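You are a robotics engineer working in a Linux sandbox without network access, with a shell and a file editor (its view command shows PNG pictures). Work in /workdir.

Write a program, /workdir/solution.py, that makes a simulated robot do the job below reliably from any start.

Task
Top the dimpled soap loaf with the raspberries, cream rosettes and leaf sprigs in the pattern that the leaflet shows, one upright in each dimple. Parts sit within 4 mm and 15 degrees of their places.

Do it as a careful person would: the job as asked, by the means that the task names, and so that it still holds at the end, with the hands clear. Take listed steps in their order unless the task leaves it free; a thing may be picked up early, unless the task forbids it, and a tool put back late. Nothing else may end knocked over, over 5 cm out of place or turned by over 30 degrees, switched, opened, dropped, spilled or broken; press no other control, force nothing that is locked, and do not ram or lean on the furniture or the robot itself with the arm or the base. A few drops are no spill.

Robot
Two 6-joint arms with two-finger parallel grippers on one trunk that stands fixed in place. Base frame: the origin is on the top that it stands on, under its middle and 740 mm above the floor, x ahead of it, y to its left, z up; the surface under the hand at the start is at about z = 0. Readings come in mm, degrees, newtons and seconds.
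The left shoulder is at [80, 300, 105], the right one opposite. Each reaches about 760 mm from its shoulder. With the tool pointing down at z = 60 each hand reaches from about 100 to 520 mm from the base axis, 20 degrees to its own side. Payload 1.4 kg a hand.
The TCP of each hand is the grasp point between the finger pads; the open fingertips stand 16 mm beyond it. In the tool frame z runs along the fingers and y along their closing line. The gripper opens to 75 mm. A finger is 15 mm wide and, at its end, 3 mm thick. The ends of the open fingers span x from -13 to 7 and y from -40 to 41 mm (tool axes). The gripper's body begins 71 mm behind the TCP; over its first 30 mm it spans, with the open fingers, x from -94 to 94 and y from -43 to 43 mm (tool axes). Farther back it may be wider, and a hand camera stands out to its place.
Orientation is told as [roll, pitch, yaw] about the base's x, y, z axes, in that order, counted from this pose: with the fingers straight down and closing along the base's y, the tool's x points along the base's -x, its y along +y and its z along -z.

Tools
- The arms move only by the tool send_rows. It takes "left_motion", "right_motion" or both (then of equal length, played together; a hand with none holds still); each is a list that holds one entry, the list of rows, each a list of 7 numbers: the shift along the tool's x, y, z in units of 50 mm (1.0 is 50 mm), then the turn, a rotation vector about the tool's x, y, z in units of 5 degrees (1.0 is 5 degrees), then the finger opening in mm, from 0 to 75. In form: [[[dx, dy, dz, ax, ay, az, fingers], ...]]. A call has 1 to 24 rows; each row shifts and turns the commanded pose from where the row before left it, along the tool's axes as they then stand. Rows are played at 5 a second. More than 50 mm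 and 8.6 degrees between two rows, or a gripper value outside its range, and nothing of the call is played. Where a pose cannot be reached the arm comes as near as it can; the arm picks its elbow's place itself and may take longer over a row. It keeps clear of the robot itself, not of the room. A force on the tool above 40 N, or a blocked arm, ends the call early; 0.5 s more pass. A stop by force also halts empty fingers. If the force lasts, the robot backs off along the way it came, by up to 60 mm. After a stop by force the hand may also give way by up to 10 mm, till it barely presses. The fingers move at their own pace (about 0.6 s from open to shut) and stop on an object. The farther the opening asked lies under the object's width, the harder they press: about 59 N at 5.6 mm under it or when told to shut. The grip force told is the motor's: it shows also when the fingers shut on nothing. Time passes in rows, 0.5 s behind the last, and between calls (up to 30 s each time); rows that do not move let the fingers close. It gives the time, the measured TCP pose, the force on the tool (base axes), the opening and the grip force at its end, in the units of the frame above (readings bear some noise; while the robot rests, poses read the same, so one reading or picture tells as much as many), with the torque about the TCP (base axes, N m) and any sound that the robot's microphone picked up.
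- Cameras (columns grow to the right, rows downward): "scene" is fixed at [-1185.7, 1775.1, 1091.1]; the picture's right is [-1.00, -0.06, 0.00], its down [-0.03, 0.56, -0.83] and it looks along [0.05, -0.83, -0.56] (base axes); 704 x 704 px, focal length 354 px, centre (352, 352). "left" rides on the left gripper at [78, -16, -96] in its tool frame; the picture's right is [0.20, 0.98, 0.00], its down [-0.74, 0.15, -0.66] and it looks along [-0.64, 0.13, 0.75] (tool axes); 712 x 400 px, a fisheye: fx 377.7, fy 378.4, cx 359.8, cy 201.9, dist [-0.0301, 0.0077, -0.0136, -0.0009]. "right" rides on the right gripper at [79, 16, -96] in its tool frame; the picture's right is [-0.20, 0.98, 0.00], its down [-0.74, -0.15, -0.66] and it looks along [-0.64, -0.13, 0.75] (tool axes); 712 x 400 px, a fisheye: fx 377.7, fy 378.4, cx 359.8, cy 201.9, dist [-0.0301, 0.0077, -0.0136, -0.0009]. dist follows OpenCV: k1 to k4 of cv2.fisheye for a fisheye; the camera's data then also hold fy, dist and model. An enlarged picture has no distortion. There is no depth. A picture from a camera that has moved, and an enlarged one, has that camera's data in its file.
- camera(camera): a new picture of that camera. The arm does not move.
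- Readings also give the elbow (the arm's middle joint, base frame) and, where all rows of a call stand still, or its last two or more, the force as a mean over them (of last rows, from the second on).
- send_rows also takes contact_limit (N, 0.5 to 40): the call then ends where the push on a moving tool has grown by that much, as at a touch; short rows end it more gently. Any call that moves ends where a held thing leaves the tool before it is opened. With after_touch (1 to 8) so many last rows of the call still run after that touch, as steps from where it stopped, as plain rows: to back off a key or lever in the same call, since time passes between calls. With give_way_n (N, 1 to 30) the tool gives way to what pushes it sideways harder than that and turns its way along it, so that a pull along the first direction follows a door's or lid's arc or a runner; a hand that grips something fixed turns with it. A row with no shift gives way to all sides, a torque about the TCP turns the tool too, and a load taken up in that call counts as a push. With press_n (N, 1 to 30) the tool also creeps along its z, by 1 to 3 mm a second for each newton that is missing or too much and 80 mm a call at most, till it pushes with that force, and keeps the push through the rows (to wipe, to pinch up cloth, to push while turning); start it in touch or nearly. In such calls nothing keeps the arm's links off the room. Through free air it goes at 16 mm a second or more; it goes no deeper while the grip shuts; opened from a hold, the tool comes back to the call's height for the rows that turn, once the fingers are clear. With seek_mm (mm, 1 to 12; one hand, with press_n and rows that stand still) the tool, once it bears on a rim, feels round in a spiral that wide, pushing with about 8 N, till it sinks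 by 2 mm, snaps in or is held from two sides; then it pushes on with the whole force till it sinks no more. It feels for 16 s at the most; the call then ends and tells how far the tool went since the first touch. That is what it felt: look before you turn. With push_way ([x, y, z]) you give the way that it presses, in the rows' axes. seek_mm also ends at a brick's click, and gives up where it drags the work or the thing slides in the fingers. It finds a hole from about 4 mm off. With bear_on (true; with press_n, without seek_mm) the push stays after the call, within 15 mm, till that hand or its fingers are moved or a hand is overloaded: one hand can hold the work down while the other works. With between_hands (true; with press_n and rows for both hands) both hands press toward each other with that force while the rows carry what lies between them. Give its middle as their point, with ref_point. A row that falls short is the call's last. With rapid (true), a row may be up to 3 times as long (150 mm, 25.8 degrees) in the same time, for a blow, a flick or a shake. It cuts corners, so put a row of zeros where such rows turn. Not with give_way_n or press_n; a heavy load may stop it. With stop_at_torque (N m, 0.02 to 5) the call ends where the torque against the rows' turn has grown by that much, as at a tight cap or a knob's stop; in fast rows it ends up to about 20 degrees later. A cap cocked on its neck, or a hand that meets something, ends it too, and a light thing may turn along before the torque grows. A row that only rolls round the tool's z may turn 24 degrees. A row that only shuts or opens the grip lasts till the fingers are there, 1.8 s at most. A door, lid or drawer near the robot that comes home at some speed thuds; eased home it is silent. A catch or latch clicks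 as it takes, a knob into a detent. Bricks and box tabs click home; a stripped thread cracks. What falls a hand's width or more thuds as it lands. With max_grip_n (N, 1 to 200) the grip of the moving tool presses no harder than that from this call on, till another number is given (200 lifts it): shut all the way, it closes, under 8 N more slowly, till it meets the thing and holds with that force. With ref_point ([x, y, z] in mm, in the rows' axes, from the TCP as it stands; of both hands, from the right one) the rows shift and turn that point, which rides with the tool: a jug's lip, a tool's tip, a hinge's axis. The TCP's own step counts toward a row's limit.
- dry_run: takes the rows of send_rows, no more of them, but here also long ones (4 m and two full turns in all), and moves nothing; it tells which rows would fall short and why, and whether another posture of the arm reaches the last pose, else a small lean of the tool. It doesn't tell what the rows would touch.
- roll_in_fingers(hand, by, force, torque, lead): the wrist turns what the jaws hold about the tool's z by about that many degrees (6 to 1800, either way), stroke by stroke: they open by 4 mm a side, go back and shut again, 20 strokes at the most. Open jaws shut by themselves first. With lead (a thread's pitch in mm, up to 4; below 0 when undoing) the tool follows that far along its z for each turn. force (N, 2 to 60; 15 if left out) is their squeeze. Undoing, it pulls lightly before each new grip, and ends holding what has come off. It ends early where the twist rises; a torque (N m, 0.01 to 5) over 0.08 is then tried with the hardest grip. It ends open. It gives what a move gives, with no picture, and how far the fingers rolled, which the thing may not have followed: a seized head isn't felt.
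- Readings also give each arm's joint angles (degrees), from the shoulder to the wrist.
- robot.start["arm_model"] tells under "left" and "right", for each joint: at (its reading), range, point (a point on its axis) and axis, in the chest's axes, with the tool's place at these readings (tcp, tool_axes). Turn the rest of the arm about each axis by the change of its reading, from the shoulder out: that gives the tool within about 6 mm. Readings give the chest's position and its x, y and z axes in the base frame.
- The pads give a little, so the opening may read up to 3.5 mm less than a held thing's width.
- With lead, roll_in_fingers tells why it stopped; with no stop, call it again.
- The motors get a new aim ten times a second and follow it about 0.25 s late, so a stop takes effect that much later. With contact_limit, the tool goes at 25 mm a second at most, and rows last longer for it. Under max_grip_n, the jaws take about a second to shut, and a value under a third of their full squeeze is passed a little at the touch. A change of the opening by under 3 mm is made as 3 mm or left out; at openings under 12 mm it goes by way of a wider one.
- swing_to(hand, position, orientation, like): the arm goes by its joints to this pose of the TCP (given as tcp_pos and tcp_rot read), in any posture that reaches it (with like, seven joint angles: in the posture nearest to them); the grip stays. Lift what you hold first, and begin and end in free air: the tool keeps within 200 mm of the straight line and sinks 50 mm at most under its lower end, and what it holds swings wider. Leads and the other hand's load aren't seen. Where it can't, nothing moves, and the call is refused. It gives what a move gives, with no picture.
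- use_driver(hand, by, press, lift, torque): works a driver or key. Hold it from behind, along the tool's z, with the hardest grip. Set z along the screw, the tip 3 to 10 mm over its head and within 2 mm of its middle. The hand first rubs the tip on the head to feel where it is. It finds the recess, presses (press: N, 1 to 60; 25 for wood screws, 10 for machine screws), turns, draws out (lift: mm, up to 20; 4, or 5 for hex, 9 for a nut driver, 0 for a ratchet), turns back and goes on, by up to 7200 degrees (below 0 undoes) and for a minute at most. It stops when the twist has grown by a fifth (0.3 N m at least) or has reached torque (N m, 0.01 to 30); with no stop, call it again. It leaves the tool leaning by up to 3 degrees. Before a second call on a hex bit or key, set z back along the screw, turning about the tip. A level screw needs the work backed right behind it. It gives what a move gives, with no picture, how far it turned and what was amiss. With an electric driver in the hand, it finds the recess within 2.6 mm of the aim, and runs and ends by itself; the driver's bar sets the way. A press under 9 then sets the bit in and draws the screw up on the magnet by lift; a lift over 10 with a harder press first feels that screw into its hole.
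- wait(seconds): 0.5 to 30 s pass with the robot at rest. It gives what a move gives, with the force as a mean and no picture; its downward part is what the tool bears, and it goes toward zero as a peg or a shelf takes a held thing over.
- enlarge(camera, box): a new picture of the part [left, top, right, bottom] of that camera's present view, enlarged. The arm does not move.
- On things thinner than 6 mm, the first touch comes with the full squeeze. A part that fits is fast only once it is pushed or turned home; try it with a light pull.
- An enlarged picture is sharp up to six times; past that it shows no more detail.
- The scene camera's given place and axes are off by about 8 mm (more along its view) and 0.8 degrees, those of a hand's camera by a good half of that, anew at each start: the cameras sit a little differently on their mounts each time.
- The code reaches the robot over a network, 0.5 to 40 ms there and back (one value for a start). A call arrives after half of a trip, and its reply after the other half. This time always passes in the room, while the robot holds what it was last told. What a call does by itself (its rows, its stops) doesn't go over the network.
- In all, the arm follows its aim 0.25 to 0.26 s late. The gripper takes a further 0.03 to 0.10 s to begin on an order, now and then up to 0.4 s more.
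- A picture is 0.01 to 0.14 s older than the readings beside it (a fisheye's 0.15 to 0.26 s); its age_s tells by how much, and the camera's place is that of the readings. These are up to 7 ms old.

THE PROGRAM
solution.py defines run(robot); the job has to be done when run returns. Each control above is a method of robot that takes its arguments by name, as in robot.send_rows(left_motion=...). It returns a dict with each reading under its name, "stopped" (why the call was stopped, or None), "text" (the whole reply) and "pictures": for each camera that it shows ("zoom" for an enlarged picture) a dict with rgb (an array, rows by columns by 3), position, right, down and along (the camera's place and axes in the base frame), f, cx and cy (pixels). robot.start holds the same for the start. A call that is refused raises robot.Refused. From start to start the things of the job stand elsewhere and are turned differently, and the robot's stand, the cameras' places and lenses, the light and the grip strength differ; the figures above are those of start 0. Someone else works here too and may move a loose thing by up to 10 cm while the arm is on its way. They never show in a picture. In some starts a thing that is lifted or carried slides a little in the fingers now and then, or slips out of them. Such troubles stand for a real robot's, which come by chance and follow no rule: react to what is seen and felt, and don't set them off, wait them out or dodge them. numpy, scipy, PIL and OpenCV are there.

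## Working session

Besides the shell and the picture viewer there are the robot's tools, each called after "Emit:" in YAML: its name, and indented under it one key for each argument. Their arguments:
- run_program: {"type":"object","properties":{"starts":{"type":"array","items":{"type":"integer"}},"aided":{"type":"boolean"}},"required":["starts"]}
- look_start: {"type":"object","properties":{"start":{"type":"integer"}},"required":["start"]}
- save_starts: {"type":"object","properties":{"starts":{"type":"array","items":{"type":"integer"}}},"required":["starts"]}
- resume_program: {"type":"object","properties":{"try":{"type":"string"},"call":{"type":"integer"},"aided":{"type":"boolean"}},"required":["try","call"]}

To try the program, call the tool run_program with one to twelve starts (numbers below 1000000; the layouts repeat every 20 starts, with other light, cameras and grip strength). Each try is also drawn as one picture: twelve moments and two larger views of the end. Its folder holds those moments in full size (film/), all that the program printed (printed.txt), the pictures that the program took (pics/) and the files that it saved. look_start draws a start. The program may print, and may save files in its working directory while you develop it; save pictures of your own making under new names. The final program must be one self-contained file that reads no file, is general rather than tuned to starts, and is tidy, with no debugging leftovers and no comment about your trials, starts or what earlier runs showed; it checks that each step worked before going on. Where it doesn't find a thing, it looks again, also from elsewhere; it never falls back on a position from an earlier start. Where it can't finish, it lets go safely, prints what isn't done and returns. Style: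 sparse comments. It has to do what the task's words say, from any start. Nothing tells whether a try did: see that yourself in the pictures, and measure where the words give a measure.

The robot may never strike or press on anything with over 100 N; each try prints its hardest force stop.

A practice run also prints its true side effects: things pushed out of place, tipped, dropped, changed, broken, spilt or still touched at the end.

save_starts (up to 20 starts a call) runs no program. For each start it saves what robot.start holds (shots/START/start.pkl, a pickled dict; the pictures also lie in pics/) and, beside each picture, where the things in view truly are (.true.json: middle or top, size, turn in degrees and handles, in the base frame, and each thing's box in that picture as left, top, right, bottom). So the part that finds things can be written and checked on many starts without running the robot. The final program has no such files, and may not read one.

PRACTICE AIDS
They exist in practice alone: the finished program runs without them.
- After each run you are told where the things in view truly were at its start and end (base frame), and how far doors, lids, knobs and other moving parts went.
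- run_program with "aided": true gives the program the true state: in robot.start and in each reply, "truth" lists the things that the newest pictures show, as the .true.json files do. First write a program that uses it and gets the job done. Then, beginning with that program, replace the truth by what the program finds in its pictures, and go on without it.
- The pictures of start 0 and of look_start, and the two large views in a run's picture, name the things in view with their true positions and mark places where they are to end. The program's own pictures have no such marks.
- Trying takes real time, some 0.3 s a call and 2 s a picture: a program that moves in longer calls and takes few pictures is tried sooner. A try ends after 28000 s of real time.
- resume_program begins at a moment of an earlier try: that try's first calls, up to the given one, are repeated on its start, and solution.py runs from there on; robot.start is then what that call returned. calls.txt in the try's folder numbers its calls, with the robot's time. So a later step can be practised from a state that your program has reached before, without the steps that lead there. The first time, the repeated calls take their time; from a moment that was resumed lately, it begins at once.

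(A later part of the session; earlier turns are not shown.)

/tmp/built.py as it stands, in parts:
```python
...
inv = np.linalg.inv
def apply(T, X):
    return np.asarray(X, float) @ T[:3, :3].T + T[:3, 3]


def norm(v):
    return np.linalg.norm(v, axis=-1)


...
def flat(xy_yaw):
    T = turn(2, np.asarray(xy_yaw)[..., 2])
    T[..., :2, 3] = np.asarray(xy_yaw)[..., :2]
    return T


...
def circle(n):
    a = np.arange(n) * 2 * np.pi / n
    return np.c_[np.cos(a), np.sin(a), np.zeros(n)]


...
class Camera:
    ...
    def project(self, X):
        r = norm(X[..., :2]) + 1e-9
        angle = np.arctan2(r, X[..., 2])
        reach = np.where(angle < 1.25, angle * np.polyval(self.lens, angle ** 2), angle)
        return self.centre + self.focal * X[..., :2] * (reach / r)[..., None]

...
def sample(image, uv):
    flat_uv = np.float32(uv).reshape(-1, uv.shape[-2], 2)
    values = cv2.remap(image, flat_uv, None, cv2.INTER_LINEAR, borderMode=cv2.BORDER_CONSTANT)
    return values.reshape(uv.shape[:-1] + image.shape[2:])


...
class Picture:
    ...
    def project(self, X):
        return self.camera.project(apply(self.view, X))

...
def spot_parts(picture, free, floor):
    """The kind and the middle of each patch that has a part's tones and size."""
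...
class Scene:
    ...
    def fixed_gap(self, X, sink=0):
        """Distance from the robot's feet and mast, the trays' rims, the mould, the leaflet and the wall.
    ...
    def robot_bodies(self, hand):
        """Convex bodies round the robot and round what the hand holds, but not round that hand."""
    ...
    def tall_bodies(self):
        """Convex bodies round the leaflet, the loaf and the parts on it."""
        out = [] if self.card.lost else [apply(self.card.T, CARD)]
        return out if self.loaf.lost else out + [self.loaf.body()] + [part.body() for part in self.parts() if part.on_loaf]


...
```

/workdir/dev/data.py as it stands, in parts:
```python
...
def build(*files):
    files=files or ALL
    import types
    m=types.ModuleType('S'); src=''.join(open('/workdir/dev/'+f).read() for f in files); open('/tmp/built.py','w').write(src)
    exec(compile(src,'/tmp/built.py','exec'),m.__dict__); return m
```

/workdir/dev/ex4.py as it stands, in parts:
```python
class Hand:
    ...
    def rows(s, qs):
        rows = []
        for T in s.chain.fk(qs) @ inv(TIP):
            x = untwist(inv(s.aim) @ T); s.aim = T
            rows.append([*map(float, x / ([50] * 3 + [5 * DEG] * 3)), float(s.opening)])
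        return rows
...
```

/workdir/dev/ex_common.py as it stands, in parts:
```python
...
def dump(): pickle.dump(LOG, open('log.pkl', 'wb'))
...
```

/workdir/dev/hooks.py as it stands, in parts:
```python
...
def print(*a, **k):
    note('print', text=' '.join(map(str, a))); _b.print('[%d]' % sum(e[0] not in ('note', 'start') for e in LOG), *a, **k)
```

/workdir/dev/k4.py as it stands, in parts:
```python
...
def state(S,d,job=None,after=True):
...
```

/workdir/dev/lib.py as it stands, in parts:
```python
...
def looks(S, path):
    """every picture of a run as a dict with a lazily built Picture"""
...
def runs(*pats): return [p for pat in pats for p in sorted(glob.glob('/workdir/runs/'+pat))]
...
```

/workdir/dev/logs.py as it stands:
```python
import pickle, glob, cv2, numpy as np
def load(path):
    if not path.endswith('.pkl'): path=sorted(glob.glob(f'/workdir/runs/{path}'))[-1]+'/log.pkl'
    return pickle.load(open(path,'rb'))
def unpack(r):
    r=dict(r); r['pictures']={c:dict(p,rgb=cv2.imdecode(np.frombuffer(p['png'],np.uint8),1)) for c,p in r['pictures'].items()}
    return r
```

```bash
cd /workdir/dev; cat p9_job.py; cat hooks.py rec.py ex11.py
```

```text
# ---------------------------------------------------------------- the job

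# By kind: what a seated part's height, tilt and offset seem to add up to.
USUAL_MISFIT = 1.6, 1.0, 0.6


class Job(Planner):
    def __init__(self, robot):
        super().__init__(robot)
        self.passed, self.taken, self.stalls = set(), None, 0

    def disturb(self, X):
        """What is near the fingers' work has to be inspected anew."""
        self.passed = {i for i in self.passed if norm(self.scene.seat(i)[:3, 3] - X) > 55}

    def unseat(self, part):
        self.redone[part.dimple] += 1
        self.scene.topped.remove(part.dimple)
        self.scene.loose.append(part)
        part.dimple = None

    def approach(self, hand, part, grasp):
        """Brings the open fingers down to just above a part, following where it is seen. Returns the grasp there."""
        scene, kind, planned, opening = self.scene, part.kind, part.middle, opening_for(part)
        self.employ(hand)
        hand.opening = hand.opening if self.rise(hand) else opening
        self.travel(hand, self.above(hand, grasp))
        if hand.opening != opening:
            hand.grip(opening)
        for height, allowed, least in ((36, 2.7, 0), (24, 1.3, (0.8, 0.45, 0)[min(part.examined, 2)])):
            picture = self.look(hand, planned)
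            self.note_parts(hand, picture)
            T, share = self.locate(picture, part)
            if share > 0.55:
                part.T = T
            if part not in scene.loose or part.kind != kind or norm(part.middle - planned) > 12 or share < least:
                part.suspect = share < least
                raise Mishap(f"a {NAMES[kind]} doesn't look as expected")
            G = shift(*(part.middle - planned)) @ grasp
            if scene.gap(hand, hand.angles_for(np.array([G, raised(G, 20)])), opening, part.middle, fine=True).min() < -1.5:
                raise Mishap(f"there is no room round a {NAMES[kind]}")
            hand.reach(raised(G, height), allowed, 3, 3)
        return G

    def pick(self, hand, part, grasp, grip):
        if part.dimple is not None:
            self.unseat(part)
        self.failed.append(grasp)
        G, standing, middle = self.approach(hand, part, grasp), upright(part.T), part.middle
        self.disturb(middle)
        part.suspect = True
        for attempt in range(3):
            if attempt:
                hand.grip(OPEN)
            self.taken = shift(*(part.middle - middle)) @ G
            hand.reach(self.taken, 1.3, 1.0, 3)
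            hand.grip(0)
            if not 12 < hand.width < (30 if part.examined else 22):
                raise Mishap(f"the fingers missed a {NAMES[part.kind]}")
            if not standing:
                break
            self.measure_grip(hand, part)
            grip = inv(hand.pose) @ part.T
            if (hand.pose - G)[2, 3] < 2 and abs((part.middle - hand.pose[:3, 3]) @ heading(G)) < 4.5:
                break
        self.failed.pop()
        self.scene.loose.remove(part)
        hand.held = Part(part.kind, grip, not standing)
        hand.move(raised(hand.pose, 28), pace=15)

    def measure_grip(self, hand, part):
        """Sees where the closing fingers have pushed a part to, while it is still on its floor."""
        grip = inv(hand.pose) @ part.T
        grip[1, 3] = 0
        picture = self.look(hand, part.middle)
        part.T = shift(*(hand.pose @ grip)[:2, 3], part.T[2, 3]) @ turn(2, stand_of(hand.pose)[2])
        guesses = [shift(*x * heading(hand.pose)) @ part.T for x in (-5, 0, 5)]
        fit = best_fit([self.view(picture, part.middle)], part.kind, guesses, (3, 0.2, 0.01), (0.05, 0, 0.05))
        if fit is not None and fit.score() > 0.33:
            part.T = fit.T

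    def check_grip(self, hand, picture):
        """Sees whether the held part has slid between the fingers."""
        held, ahead = hand.held, heading(picture.hand)
        T = picture.hand @ held.T
        guesses = [shift(*way) @ T for way in (0 * UP, -3 * UP, -6 * UP, 3 * ahead, 6 * ahead)]
        fit = best_fit([(picture, picture.free())], held.kind, guesses, (0.3, 0.3, 0.3), (0, 0.08, 0.1, 0.08, 0.1))
        if fit is not None and norm((fit.T - T)[:3, 3]) > 1.5:
            held.T = inv(picture.hand) @ fit.T

    def carry(self, hand, goal):
        """Brings the held part over its goal, or else over another free place.

        Returns that place, the part's pose relative to it, and its lean.
        """
        scene, held = self.scene, hand.held
        for _ in range(5):
            self.find_loaf()
            dimples = [] if held.suspect else sorted(self.vacant(), key=lambda i: scene.pattern[i] != held.kind)
            for goal in [goal] * (goal is not None) + dimples + self.clearings(hand.pose[:3, 3]):
                merit, G, lean = self.setting(hand, goal, held.T)
                if merit > NO_WAY:
                    break
            else:
                raise Mishap(f"there is no place for a {NAMES[held.kind]}")
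            stand, turned = scene.loaf.stand, inv(self.site(goal)) @ G @ held.T
            self.employ(hand)
            self.failed.append(G)
            self.travel(hand, self.above(hand, G))
            picture = self.look(hand, G[:3, 3])
            if hand.width < 12:
                raise Mishap(f"a {NAMES[held.kind]} slipped out")
            scene.loaf.lost = isinstance(goal, int) and scene.loaf not in picture.shows
            if not scene.loaf.lost and scene.loaf.stand == stand:
                self.failed.pop()
                return goal, turned, lean
        raise Mishap("the loaf can't be made out from above the dimple")

    def lower(self, hand, G, lean):
        """Dips the lowest edge of the leaning part into a dimple and brings it to the wall, so that the rest can follow."""
        way = np.sign(lean) * heading(G)
        hand.reach(shift(*5.2 * UP - 2.3 * way) @ G, 0.8, 1.3, 5)
        hand.move(shift(*1.5 * UP - 1.3 * way) @ G, pace=8, learn=0)
        hand.reach(shift(*2.7 * way) @ G, 1.2, 1.0, 2)

    def place(self, hand, goal):
        scene, held = self.scene, hand.held
        goal, turned, lean = self.carry(hand, goal)
        stand, in_dimple = scene.loaf.stand, isinstance(goal, int)
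        hand.reach(raised(self.site(goal) @ turned @ inv(held.T), 12), 1.5, 2, 2)
        picture = self.look(hand, self.site(goal)[:3, 3])
        if scene.loaf.stand != stand:
            raise Mishap("the loaf has moved")
        if not held.suspect:
            self.check_grip(hand, picture)
        part = Part(held.kind, self.site(goal), held.suspect)
        self.disturb(part.middle)
        G = part.T @ turned @ inv(held.T)
        if in_dimple:
            self.lower(hand, G, lean)
        else:
            hand.reach(G, 2, 1, 3)
        hand.grip(hand.width + (14 if held.suspect else 7))
        hand.held = None
        if in_dimple and scene.pattern[goal] == part.kind:
            scene.topped.add(goal)
        else:
            scene.loose.append(part)
        hand.move(raised(hand.pose, 32), pace=15)
        if self.locate(self.look(hand, part.middle), part)[1] < 0.55:
            if part in scene.loose:
                part.suspect = True
            else:
                self.inspect([goal])

    def misfit(self, pictures, part):
        """By how much a part's height, tilt and offset from its seat exceed the usual in these pictures."""
        views = [self.view(picture, part.middle) for picture in pictures if norm(picture.eye[:3, 3] - part.middle) < 260]
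        fit = fit_part(views, part.kind, part.T, (3, 3, 2), 0.2, (4, 3, 2.5, 2.5, 2.5))
        if fit is None or fit.share() < 0.8:
            return np.inf
        off = apply(fit.T, 10 * UP) - part.middle
        return off[2] + 0.07 * norm(fit.T[:2, 2]) / DEG + 0.5 * norm(off[:2]) - USUAL_MISFIT[part.kind]

    def picture_dimples(self, dimples):
        """Pictures of these dimples from several sides, set by where they show the loaf."""
        loaf, wanted, views = self.scene.loaf, np.ones(len(dimples)), []
        near = np.exp(-(norm(DIMPLES[dimples, None] - DIMPLES[dimples]) / 60) ** 2)
        for k in range(14):
            spots = apply(loaf.T, DIMPLES[dimples])
            _, picture = self.survey(spots, wanted, 170, side_view(k), variety=0.4, at=spots[np.argmax(near @ wanted)])
            if loaf in picture.shows:
                views.append((picture, inv(loaf.T) @ picture.hand))
            if len(views) > 3 and wanted.max() < 0.01:
                break
        if len(views) < 2:
            loaf.lost = True
            raise Mishap("the loaf can't be inspected")
        for picture, seen_from in views:
            picture.put(loaf.T @ seen_from)
        return [picture for picture, _ in views]

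    def inspect(self, dimples):
        """Compares the parts in these dimples with the others.

        One that stands out gets a look of its own, and counts as loose again if it still does.
        """
        pictures = self.picture_dimples(dimples)
        misfits = {part.dimple: self.misfit(pictures, part) for part in self.scene.seated()}
        common = np.median([0, 0] + [misfit for misfit in misfits.values() if misfit < 3])
        for i in dimples:
            if misfits[i] - common < 1.2:
                self.passed.add(i)
            elif len(dimples) > 1:
                self.inspect([i])
            elif self.redone[i] < 3:
                self.unseat(Part(self.scene.pattern[i], self.scene.seat(i), True, i))
            else:
                print(f"the {NAMES[self.scene.pattern[i]]} in dimple {i + 1} may not sit right")
                self.passed.add(i)

    def recover(self):
        """After a mishap: notes where a part was lost or missed, and opens empty fingers."""
        self.wary = True
        for hand in self.hands:
            if hand.held is not None:
                hand.grip(0)
            if hand.opening == 0 and (hand.held is None or hand.width < 12):
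                hand.held = None
                self.note_loss(hand.pose[:3, 3])
                self.passed.clear()
                hand.grip(max(hand.width + 5, OPEN))

    def prepare(self):
        """Makes sure that the cameras and arms are measured, and the loaf and the pattern known."""
        for hand in self.hands:
            if not hand.ready:
                self.get_ready(hand)
        self.find_loaf()
        for hand in self.hands:
            self.calibrate(hand)
        self.find_leaflet()

    def advance(self):
        """Does the next thing that is needed; False once there is none."""
        scene, step = self.scene, None
        for hand in self.hands:
            if hand.held is not None:
                self.place(hand, None)
        self.prepare()
        if len(scene.topped) < len(DIMPLES):
            self.examine_suspects()
            if not self.searched:
                self.find_parts(6, self.loss)
                self.searched = True
            step = self.choose()
        if step is None and self.missing():
            self.find_parts(8)
            self.find_parts(4, self.loss)
            step = self.choose()
        if step is not None:
            self.pick(*step[:4])
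            self.place(step.hand, step.goal)
            self.stalls = 0
        elif scene.topped - self.passed:
            self.inspect(sorted(scene.topped - self.passed))
        elif len(scene.topped) < len(DIMPLES) and self.stalls < 3:
            self.stalls += 1
            for part in scene.loose:
                part.suspect = True
            raise Mishap("no part can be brought to its dimple")
        else:
            return False
        return True

    def finish(self):
        """Puts back what a hand still holds, parks the arms and tells what isn't done."""
        scene = self.scene
        for hand in self.hands:
            if hand.held is not None:
                with suppress(Mishap):
                    hand.move(*self.rise(hand), hand.angles_for(self.above(hand, self.taken)), self.taken, pace=20)
                with suppress(Mishap):
                    hand.held = None
                    hand.grip(OPEN)
                    hand.move(raised(hand.pose, 32), pace=15)
        for hand in self.hands:
            with suppress(Mishap):
                self.park(hand)
        for state, dimples in ("topped", set(range(len(DIMPLES))) - scene.topped), ("inspected", scene.topped - self.passed):
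            if dimples:
                print(f"Not {state}: dimples", ", ".join(str(i + 1) for i in sorted(dimples)))

    def work(self):
        for hand in self.hands:
            with suppress(Mishap):
                self.draw_back(hand)
        mishaps = 0
        for _ in range(90):
            try:
                if mishaps:
                    self.recover()
                if not self.advance():
                    break
                mishaps = 0
            except Mishap as mishap:
                print(mishap)
                mishaps += 1
                if mishaps == 8:
                    break
        self.finish()


def run(robot):
    Job(robot).work()


# ---- development only: what the job saw and did
import builtins as _b
REC = [None]
def _wrap(owner, name, after):
    old = owner[name] if isinstance(owner, dict) else getattr(owner, name)
    def new(*a, **k):
        r = old(*a, **k); after(r, *a, **k); return r
    if isinstance(owner, dict): owner[name] = new
    else: setattr(owner, name, new)
def _enter(owner, name, before):
    old = getattr(owner, name)
    def new(*a, **k):
        before(*a, **k); return old(*a, **k)
    setattr(owner, name, new)
def _stack():
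    import sys; f = sys._getframe(); out = []
    while f:
        n = f.f_code.co_name
        if n not in ('new', '_stack', '<lambda>', 'run', 'work', '<module>') and n[0] != '_' and f.f_globals is globals(): out.append(n)
        f = f.f_back
    return '<'.join(out)
JOB = [None]
def _scene():
    s = JOB[0].scene
    return dict(loaf=s.loaf.T, card=s.card.T, trays=[t.T for t in s.trays], topped={i: s.pattern[i] for i in s.topped}, pattern=s.pattern, loose=[(p.kind, p.T) for p in s.loose], stands=len(JOB[0].calibration.stands))
def _looked(p, hand):
    p.index = len(LOG) - 1
    note('look', side=hand.side, pose=p.hand, q=hand.q, play=hand.play, w=hand.width, mount=hand.camera.mount, cast=hand.camera.cast.copy(), errors=hand.errors,
         held=None if hand.held is None else (hand.held.kind, hand.held.T), scene=_scene(), where=_stack(), others=[(h.side, h.angles) for h in JOB[0].hands])
def _name(m):
    s = JOB[0].scene
    return 'loaf' if m is s.loaf else 'card' if m is s.card else 'tray%d' % s.trays.index(m)
def _added(ok, c, h, p, m, T, info, new=False):
    note('add', ok=ok, name=_name(m), new=new, misfit=c.misfit, T=m.T, fit=T, info=info, hand=p.hand, model=h.chain.fk(h.angles) @ twist(h.errors[3]), sighting=c.sightings[-1][1:] if ok else None)
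    if new and ok and len(c.stands) > len(c.landmarks): print('new stand', _name(m), stand_of(m.T).round(1))
_enter(Job, 'work', lambda j: JOB.__setitem__(0, j))
_wrap(Hand, 'look', _looked)
_wrap(Calibration, 'add', _added)
_wrap(Watcher, 'look', lambda p, j, h, *a, **k: note('looked', hand=p.hand, shows=[_name(m) for m in p.shows], scene=_scene()))
_wrap(Hand, 'move', lambda r, h, *g, **k: note('move', side=h.side, goal=g[-1], pose=h.pose, q=h.q, cmd=h.command, bias=h.bias.copy(), where=_stack()))
_wrap(Hand, 'grip', lambda r, h, w: note('grip', side=h.side, to=w, w=h.width, pose=h.pose, where=_stack()))
_wrap(globals(), 'fit_part', lambda r, v, kind, guess, *a, **k: not v or 'note_parts' in _stack() or 'examine' in _stack() or note('part', pic=v[0][0].index, kind=kind, guess=guess, eye=v[0][0].eye, T=r and r.T, share=r and r.share(), n=r and len(r.found), where=_stack()))
_enter(Job, 'pick', lambda j, h, part, g, grip: note('pick', side=h.side, kind=part.kind, T=part.T.copy(), grasp=g, grip=grip))
_enter(Watcher, 'examine', lambda j, part: note('examine', kind=part.kind, T=part.T.copy()))
_wrap(Watcher, 'examine', lambda r, j, part: note('examined', kind=part.kind, T=part.T.copy(), kept=part in j.scene.loose))
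_wrap(Watcher, 'forget', lambda r, j, part: note('forgot', kind=part.kind, T=part.T.copy(), where=_stack()))
_wrap(Job, 'misfit', lambda r, j, P, part: note('misfit', dimple=part.dimple, value=r, loaf=j.scene.loaf.T, kind=part.kind, pics=[(p.index, p.hand) for p in P]))
_enter(Job, 'inspect', lambda j, d: note('inspect', dimples=list(d)))
_enter(Job, 'unseat', lambda j, part: print('unseat', part.dimple, 'RWL'[part.kind], 'suspect' * part.suspect))
_enter(Job, 'place', lambda j, h, d, *a: note('place', side=h.side, kind=h.held.kind, dimple=d, grip=h.held.T))
_wrap(Job, 'carry', lambda r, j, h, g: note('carried', goal=r[0], site=j.site(r[0])))
_wrap(Job, 'lower', lambda r, j, h, G, *a: note('lowered', ok=r, G=G, lean=a[0], pose=h.pose, held=h.held.T))
def print(*a, **k):
    note('print', text=' '.join(map(str, a))); _b.print('[%d]' % sum(e[0] not in ('note', 'start') for e in LOG), *a, **k)


# ---- development only: records every call
import pickle as _pk, time as _time, traceback as _tb
LOG = []
def note(tag, **kw): LOG.append(('note', tag, kw))
class Recorder:
    def __init__(s, robot):
        s._r = robot; s.start = robot.start; s.Refused = robot.Refused; s.n = 0; s.truth = robot.start.get('truth')
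        LOG.append(('start', {}, s._pack(robot.start)))
    def _pack(s, r):
        d = {k: v for k, v in r.items() if k != 'pictures'}; d['pictures'] = {}
        for c, p in r.get('pictures', {}).items():
            p = dict(p); p['png'] = cv2.imencode('.png', p.pop('rgb'), [cv2.IMWRITE_PNG_COMPRESSION, 1])[1].tobytes(); d['pictures'][c] = p
        return d
    def __getattr__(s, name):
        def call(**kw):
            r = getattr(s._r, name)(**kw); s.n += 1
            if r.get('truth'): s.truth = r['truth']
            LOG.append((name, kw, s._pack(r)))
            return r
        return call
_run = run
def run(robot):
    t0 = _time.time()
    try: _run(Recorder(robot))
    except Exception: _tb.print_exc(file=__import__('sys').stdout)
    finally:
        _pk.dump(LOG, open('log.pkl', 'wb')); print('real %.0f s, cpu %.0f s, %d entries' % (_time.time() - t0, _time.process_time(), len(LOG)))

# ---- experiment: the job with forced drops
_rng = [None]; _n = [0]; _when = {}
_carry = Job.carry
def _dropping(self, hand, goal):
    if _rng[0] is None:
        _rng[0] = np.random.default_rng(int(abs(hand.pose[0, 3]) * 1000))
        for k, w in zip(_rng[0].choice(np.arange(1, 21), 2, replace=False), [_rng[0].choice([0, 0.4, 0.6]), 1]): _when[k] = w
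    _n[0] += 1
    if _n[0] in _when and isinstance(goal, int):
        self.employ(hand)
        G = self.setting(hand, goal, hand.held.T)[1]
        way = G is not None and self.route(hand, hand.angles_for(self.above(hand, G)))
        if way:
            w = _when[_n[0]]
            if w == 0 or len(way) > 2: hand.move(way[0])
            else:
                hand.move(*way[:-1]) if way[:-1] else None
                hand.move(hand.angles + w * (way[-1] - hand.angles))
            if w == 1: hand.move(shift(*_rng[0].uniform(-14, 14, 2), 3) @ hand.pose)
            T = hand.pose @ turn(1, _rng[0].choice([-1, 1]) * 0.3)
            if hand.slack(hand.angles_for(T)) > 0 and self.scene.gap(hand, hand.angles_for(T)) > 8: hand.move(T)
            hand.grip(45); note('dropped', kind=hand.held.kind, at=hand.pose[:3, 3])
            raise Mishap('forced drop of %s at %s' % (NAMES[hand.held.kind], hand.pose[:3, 3].round()))
    return _carry(self, hand, goal)
Job.carry = _dropping

_lower = Job.lower; _m = [0]; _perch = []
def _perching(self, hand, G, lean):
    if not _perch: _perch.extend(_rng[0].choice(np.arange(1, 19), 3, replace=False))
    _m[0] += 1
    if _m[0] not in _perch: return _lower(self, hand, G, lean)
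    a = _rng[0].uniform(0, 7); r = _rng[0].uniform(4, 6.5)
    hand.reach(shift(r * np.cos(a), r * np.sin(a), 3.5) @ G, 1, 1, 3); note('perched', at=G[:3, 3])
Job.lower = _perching
```

```bash
cd /workdir/dev; cat lib.py; echo ------; cat k4.py; echo ------; cat n1.py; echo -----; cat sub.py; echo ----; cat k1.py; ls ../runs | tr '\n' ' '; df -h /workdir | tail -1
```

```text
from logs import *
from data import build, start_pose
import copy, os
np.set_printoptions(precision=1,suppress=True,linewidth=190,floatmode='fixed',sign=' ')
def looks(S, path):
    """every picture of a run as a dict with a lazily built Picture"""
    L=load(path+'/log.pkl'); start=unpack(L[0][2]); n=0; out=[]; known={}
    cams={s:S.Camera(start['pictures'][s],start_pose(S,start,s)) for s in('left','right')}
    for i,(t,kw,r) in enumerate(L):
        if t not in('note','start'): n+=1
        if t in('camera','start'):
            for x in r.get('truth') or []:
                if x['size'][0]>60: known[x['name']]=x
        if t=='note' and kw=='look':
            d=dict(r,n=n,i=i,reply=L[i-1][2],truth=L[i-1][2].get('truth'),known=dict(known),run=os.path.basename(path),start=start,after=[])
            def pic(d=d):
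                c=copy.copy(cams[d['side']]); c.mount=d['mount']; c.cast=d['cast']
                d['rgb']=unpack(d['reply'])['pictures'][d['side']]['rgb']
                return S.Picture(c,d['rgb'],d['w'],d['pose'])
            d['pic']=pic; out.append(d)
        elif t=='note' and out: out[-1]['after'].append((kw,r))
    for d in out:
        for k,v in known.items(): d['known'].setdefault(k,v)
    return out
def runs(*pats): return [p for pat in pats for p in sorted(glob.glob('/workdir/runs/'+pat))]
def draw(rgb,pic,X,col=(0,255,255)):
    for u in pic.project(X): cv2.circle(rgb,tuple(np.round(u*16).astype(int)),8,col,-1,cv2.LINE_AA,4)
------
"""a job in the state that was logged at a picture"""
from lib import *
def state(S,d,job=None,after=True):
    class R: pass
    R.start=d['start']; job=job or S.Job(R); sc=job.scene
    r=[r for k,r in d['after'] if k=='looked'][0]; s=r['scene']
    for m,T in zip([sc.loaf,sc.card]+sc.trays,[s['loaf'],s['card']]+s['trays']): m.T,m.lost=T,T is None
    sc.pattern=s['pattern']; sc.topped=set(s['topped']); sc.loose=[S.Part(k,T.copy()) for k,T in s['loose']]
    for h,(side,a) in zip(job.hands,d['others']):
        h.q=a-h.offset(a); h.sightings=20; h.held=None
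    hand=job.hands[d['side']=='right']; hand.camera.mount=d['mount']; hand.camera.cast=d['cast']; hand.opening=d['w']
    p=d['pic'](); p.put(r['hand']); p.shows=[dict(loaf=sc.loaf,tray0=sc.trays[0],tray1=sc.trays[1])[n] for n in r['shows']]
    return job,hand,p
if __name__=='__main__':
    import sys
    S=build(); job=None
    for d in looks(S,runs(sys.argv[1])[0]):
        if int(sys.argv[2])<=d['n']<=int(sys.argv[3]):
            job,hand,p=state(S,d,job); sc=job.scene; job.upset=np.zeros(3)
            robot=sc.robot_bodies(hand); others=[q.body() for q in sc.parts() if q.on_loaf]
            print(d['n'],job.missing(),[(k,X.round()) for k,X in S.spot_parts(p,p.free(robot+others),S.SOAP_Z) if sc.loaf.under(X)])
            n=len(sc.loose); job.note_parts(hand,p); print('   ',[(q.kind,q.middle) for q in sc.loose[n:]])
------
"""each placement against the truth afterwards"""
from lib import *
import sys
S=build(); KIND={'rasp':0,'crea':1,'leaf':2}
def placements(path):
    L=load(path+'/log.pkl'); n=0; out=[]; cur=None; loaf=None
    for t,kw,r in L:
        if t not in('note','start'): n+=1
        if t in('camera','start'):
            for y in r.get('truth') or []:
                if y['name'].startswith('dimpled'): loaf=y
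            for c in out:
                if c.get('released') and 'tilt' not in c and not c.get('gone') and loaf:
                    ty=loaf['yaw']*S.DEG; ty+=np.pi*np.round((S.stand_of(sc['loaf'])[2]-ty)/np.pi); W=S.flat((*loaf['centre'][:2],ty))
                    for y in r.get('truth') or []:
                        o=S.apply(S.inv(W),y['centre'])-S.DIMPLES[c['goal']]
                        if y['size'][0]<40 and KIND.get(y['name'][:4])==c['kind'] and S.norm(o[:2])<14 and y['centre'][2]<95: c['tilt']=y['tilt']; c['off']=S.apply(S.turn(2,S.stand_of(sc['loaf'])[2]),o); c['z']=y['centre'][2]
        if t!='note': continue
        if kw=='looked': sc=r['scene']
        if kw=='pick':
            for c in out:
                if c.get('released') and S.norm(S.apply(sc['loaf'],S.DIMPLES[c['goal']])-r['T'][:3,3])<14: c['gone']=True
            pick=r
        if kw=='place': cur=dict(n=n,side=r['side'],kind=r['kind'],grip=r['grip'],pick=pick,run=path[-7:])
        if kw=='carried': cur['goal']=r['goal']; cur['site']=r['site']
        if kw=='perched': cur['forced']=True
        if kw=='lowered': cur.update(G=r['G'],lean=r['lean'],pose=r['pose'],held=r['held'],n=n); out.append(cur)
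        if kw=='grip' and 'place' in r['where'].split('<')[:2] and out and out[-1] is cur: cur['released']=True
    return out
if __name__=='__main__':
  for path in runs(*sys.argv[1:]):
    print(path[-7:],' '.join('%s%s%d%s%s'%(c['side'][0],'RWL'[c['kind']],c['goal'],'f' if c.get('forced') else '','?' if 'tilt' not in c else '' if c['tilt']<3 else '[%d@%d]'%(c['tilt'],c['n'])) for c in placements(path)))
-----
def sub(f,*pairs):
    s=open(f).read()
    for a,b in zip(pairs[::2],pairs[1::2]):
        assert s.count(a)==1,(f,a,s.count(a)); s=s.replace(a,b)
    open(f,'w').write(s)
----
"""story of a run: picks of suspects, examinations vs truth, inspections: k1.py RUN [from to]"""
import sys; from logs import *; from data import build
S=build(); KIND={'rasp':0,'crea':1,'leaf':2}
def f(v): return '('+' '.join('%.0f'%x for x in np.ravel(v))+')'
def att(T): return '%s t%.0f y%.0f'%(f(S.apply(T,10*S.UP)),np.degrees(np.arccos(T[2,2])),np.degrees(np.arctan2(T[1,2],T[0,2])))
L=load(sys.argv[1]); lo,hi=(map(int,sys.argv[2:4]) if len(sys.argv)>3 else (0,1e9)); n=0; first=np.eye(4); truth=[]; recent=[]; lastfit=None; npic=0
def near(kind,c):
    for tr in recent[::-1]:
        P=[y for y in tr if y['size'][0]<40 and KIND.get(y['name'][:4])==kind and S.norm(np.array(y['centre'])-c)<25]
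        if P: y=min(P,key=lambda y:S.norm(np.array(y['centre'])-c)); return 'true %s t%d'%(f(y['centre']),y['tilt'])
    return 'true -'
for t,kw,r in L:
    if t not in('note','start'): n+=1
    if t=='camera': recent=(recent+[r.get('truth') or []])[-3:]; npic+=1
    if t!='note' or not lo<=n<=hi: continue
    if kw=='examine': npic=0; first=r['T']
    if kw=='examined': print(n,' examined','RWL'[r['kind']],f(S.apply(first,10*S.UP)),'->',att(r['T']),'kept' if r['kept'] else 'GONE',npic,near(r['kind'],S.apply(r['T'],10*S.UP)))
    if kw=='forgot' and 'examine' not in r['where'].split('<'): print(n,' forgot','RWL'[r['kind']],att(r['T']),near(r['kind'],S.apply(r['T'],10*S.UP)))
    if kw=='pick' and (len(sys.argv)>4 or r['T'][2,2]<0.9 or r['T'][2,3]>60 or r['T'][2,3]<2): print(n,'pick',r['side'][0],'RWL'[r['kind']],att(r['T']),'tilt %.0f'%np.degrees(np.arcsin(-r['grasp'][2,0])))
    if kw=='carried' and (len(sys.argv)>4 or not isinstance(r['goal'],int)): print(n,'  to',r['goal'] if isinstance(r['goal'],int) else f(r['site'][:3,3]))
    if kw=='part': lastfit=r
    if kw=='seated' and not r['ok']:
        c=S.apply(r['loaf'],S.DIMPLES[r['dimple']]+6*S.UP); T=lastfit['T']
        print(n,' unseated',r['dimple'],'RWL'[r['kind']],r['n'],T is not None and '%s share %.2f'%(np.round(S.apply(T,10*S.UP)-c,1),lastfit['share'])+' t%.0f'%np.degrees(np.arccos(T[2,2])),near(r['kind'],c))
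    if kw=='print':
        extra=' share %.2f %s'%(lastfit['share'] or 0,near(lastfit['kind'],S.apply(lastfit['guess'],10*S.UP))) if 'as expected' in r['text'] else ''
        print(n,'>>',r['text'][:70]+extra)
002_start1 003_start0 004_start0 004_start1 004_start2 004_start7 005_start2 006_start13 006_start3 006_start5 006_start9 007_start3 007_start9 008_start3 008_start9 009_start0 009_start1 009_start13 009_start16 009_start2 009_start5 009_start7 009_start9 010_start0 010_start10 010_start15 010_start4 011_start0 011_start3 012_start2 012_start5 012_start7 012_start9 013_start1 013_start11 013_start12 013_start14 013_start15 013_start17 013_start2 013_start5 013_start6 013_start7 013_start8 013_start9 014_start0 014_start1 014_start10 014_start13 014_start14 014_start16 014_start18 014_start19 014_start3 014_start4 014_start7 014_start9 015_start0 015_start12 015_start15 015_start3 015_start5 015_start7 016_start0 016_start3 016_start8 017_start20 017_start21 017_start22 017_start24 017_start25 017_start26 017_start29 017_start31 017_start33 017_start35 017_start37 017_start39 /dev/vda        252G   17G   65G  21% /
```

```bash
cd /workdir/dev; cat > x.py <<'E'
from k4 import *
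import pickle
S=build(); rows=[]
for path in runs('017_start2[0-6]','017_start3[159]'):
    job=None
    D=[d for d in looks(S,path) if 'find_parts' in d['where'] or 'approach' in d['where']]
    for d in D[:8]+D[8::5]:
        job,hand,p=state(S,d,job); sc=job.scene
        if sc.loaf.lost or sc.card.lost: continue
        free=p.free(sc.robot_bodies(hand)+sc.tall_bodies())
        trays=[(k,v) for k,v in d['known'].items() if 'tray' in k]
        for kind,X in S.spot_parts(p,free,4):
            if sc.fixed_gap(X+10*S.UP)<=5: continue
            uv=p.project(X+16*S.circle(16)-10*S.UP); seen=S.sample(free,uv)>1
            if seen.sum()<6: continue
            c=np.median(S.sample(p.tone,uv)[seen],0)@np.c_[S.RED,S.YELLOW]
            on=-1
            for k,v in trays:
                L=S.apply(S.inv(S.flat((*v['centre'][:2],v['yaw']*S.DEG))),X)
                if np.all(np.abs(L[:2])<np.array(v['size'][:2])/2): on=int(max(v['size'][:2])>190)
            rows.append((path[-2:],d['n'],kind,on,*c,*[S.norm(c-t.colour) for t in sc.trays]))
    print(path,[(k,v['size']) for k,v in trays])
pickle.dump(rows,open('/tmp/ground.pkl','wb'))
A=np.array([r[2:] for r in rows],float)
np.set_printoptions(precision=2)
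for on in(-1,0,1):
    for kind in range(3):
        B=A[(A[:,1]==on)&(A[:,0]==kind)]
        if len(B): print(on,kind,len(B),'d0',np.percentile(B[:,4],[0,5,50,95,100]),'d1',np.percentile(B[:,5],[0,5,50,95,100]))
E
time python x.py
```

```text
/workdir/runs/017_start20 [('rosette tray', [170.0, 210.0, 11.0]), ('raspberry tray', [170.0, 170.0, 11.0])]
/workdir/runs/017_start21 []
/workdir/runs/017_start22 [('raspberry tray', [170.0, 170.0, 11.0]), ('rosette tray', [170.0, 210.0, 11.0]), ('wick tray', [220.0, 220.0, 14.0])]
/workdir/runs/017_start24 [('rosette tray', [170.0, 210.0, 11.0]), ('raspberry tray', [170.0, 170.0, 11.0])]
/workdir/runs/017_start25 [('rosette tray', [170.0, 210.0, 11.0]), ('raspberry tray', [170.0, 170.0, 11.0])]
/workdir/runs/017_start26 [('raspberry tray', [170.0, 170.0, 11.0]), ('rosette tray', [170.0, 210.0, 11.0])]
/workdir/runs/017_start31 [('raspberry tray', [170.0, 170.0, 11.0]), ('rosette tray', [170.0, 210.0, 11.0])]
/workdir/runs/017_start35 [('raspberry tray', [170.0, 170.0, 11.0]), ('rosette tray', [170.0, 210.0, 11.0])]
/workdir/runs/017_start39 [('rosette tray', [170.0, 210.0, 11.0]), ('raspberry tray', [170.0, 170.0, 11.0])]
-1 0 65 d0 [ 0.01  0.01  0.02  0.25  0.28] d1 [ 0.19  0.19  0.22  0.44  0.47]
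-1 1 138 d0 [ 0.03  0.16  0.24  0.29  0.33] d1 [ 0.01  0.02  0.43  0.47  0.51]
-1 2 49 d0 [ 0.08  0.14  0.19  0.33  0.37] d1 [ 0.00  0.01  0.03  0.51  0.54]
0 0 367 d0 [ 0.00  0.01  0.02  0.05  0.08] d1 [ 0.15  0.18  0.21  0.25  0.28]
1 1 171 d0 [ 0.10  0.13  0.19  0.22  0.29] d1 [ 0.00  0.01  0.03  0.08  0.48]
1 2 250 d0 [ 0.08  0.14  0.19  0.23  0.34] d1 [ 0.00  0.01  0.03  0.10  0.47]
real	0m20.348s
user	0m20.363s
sys	0m0.624s
```

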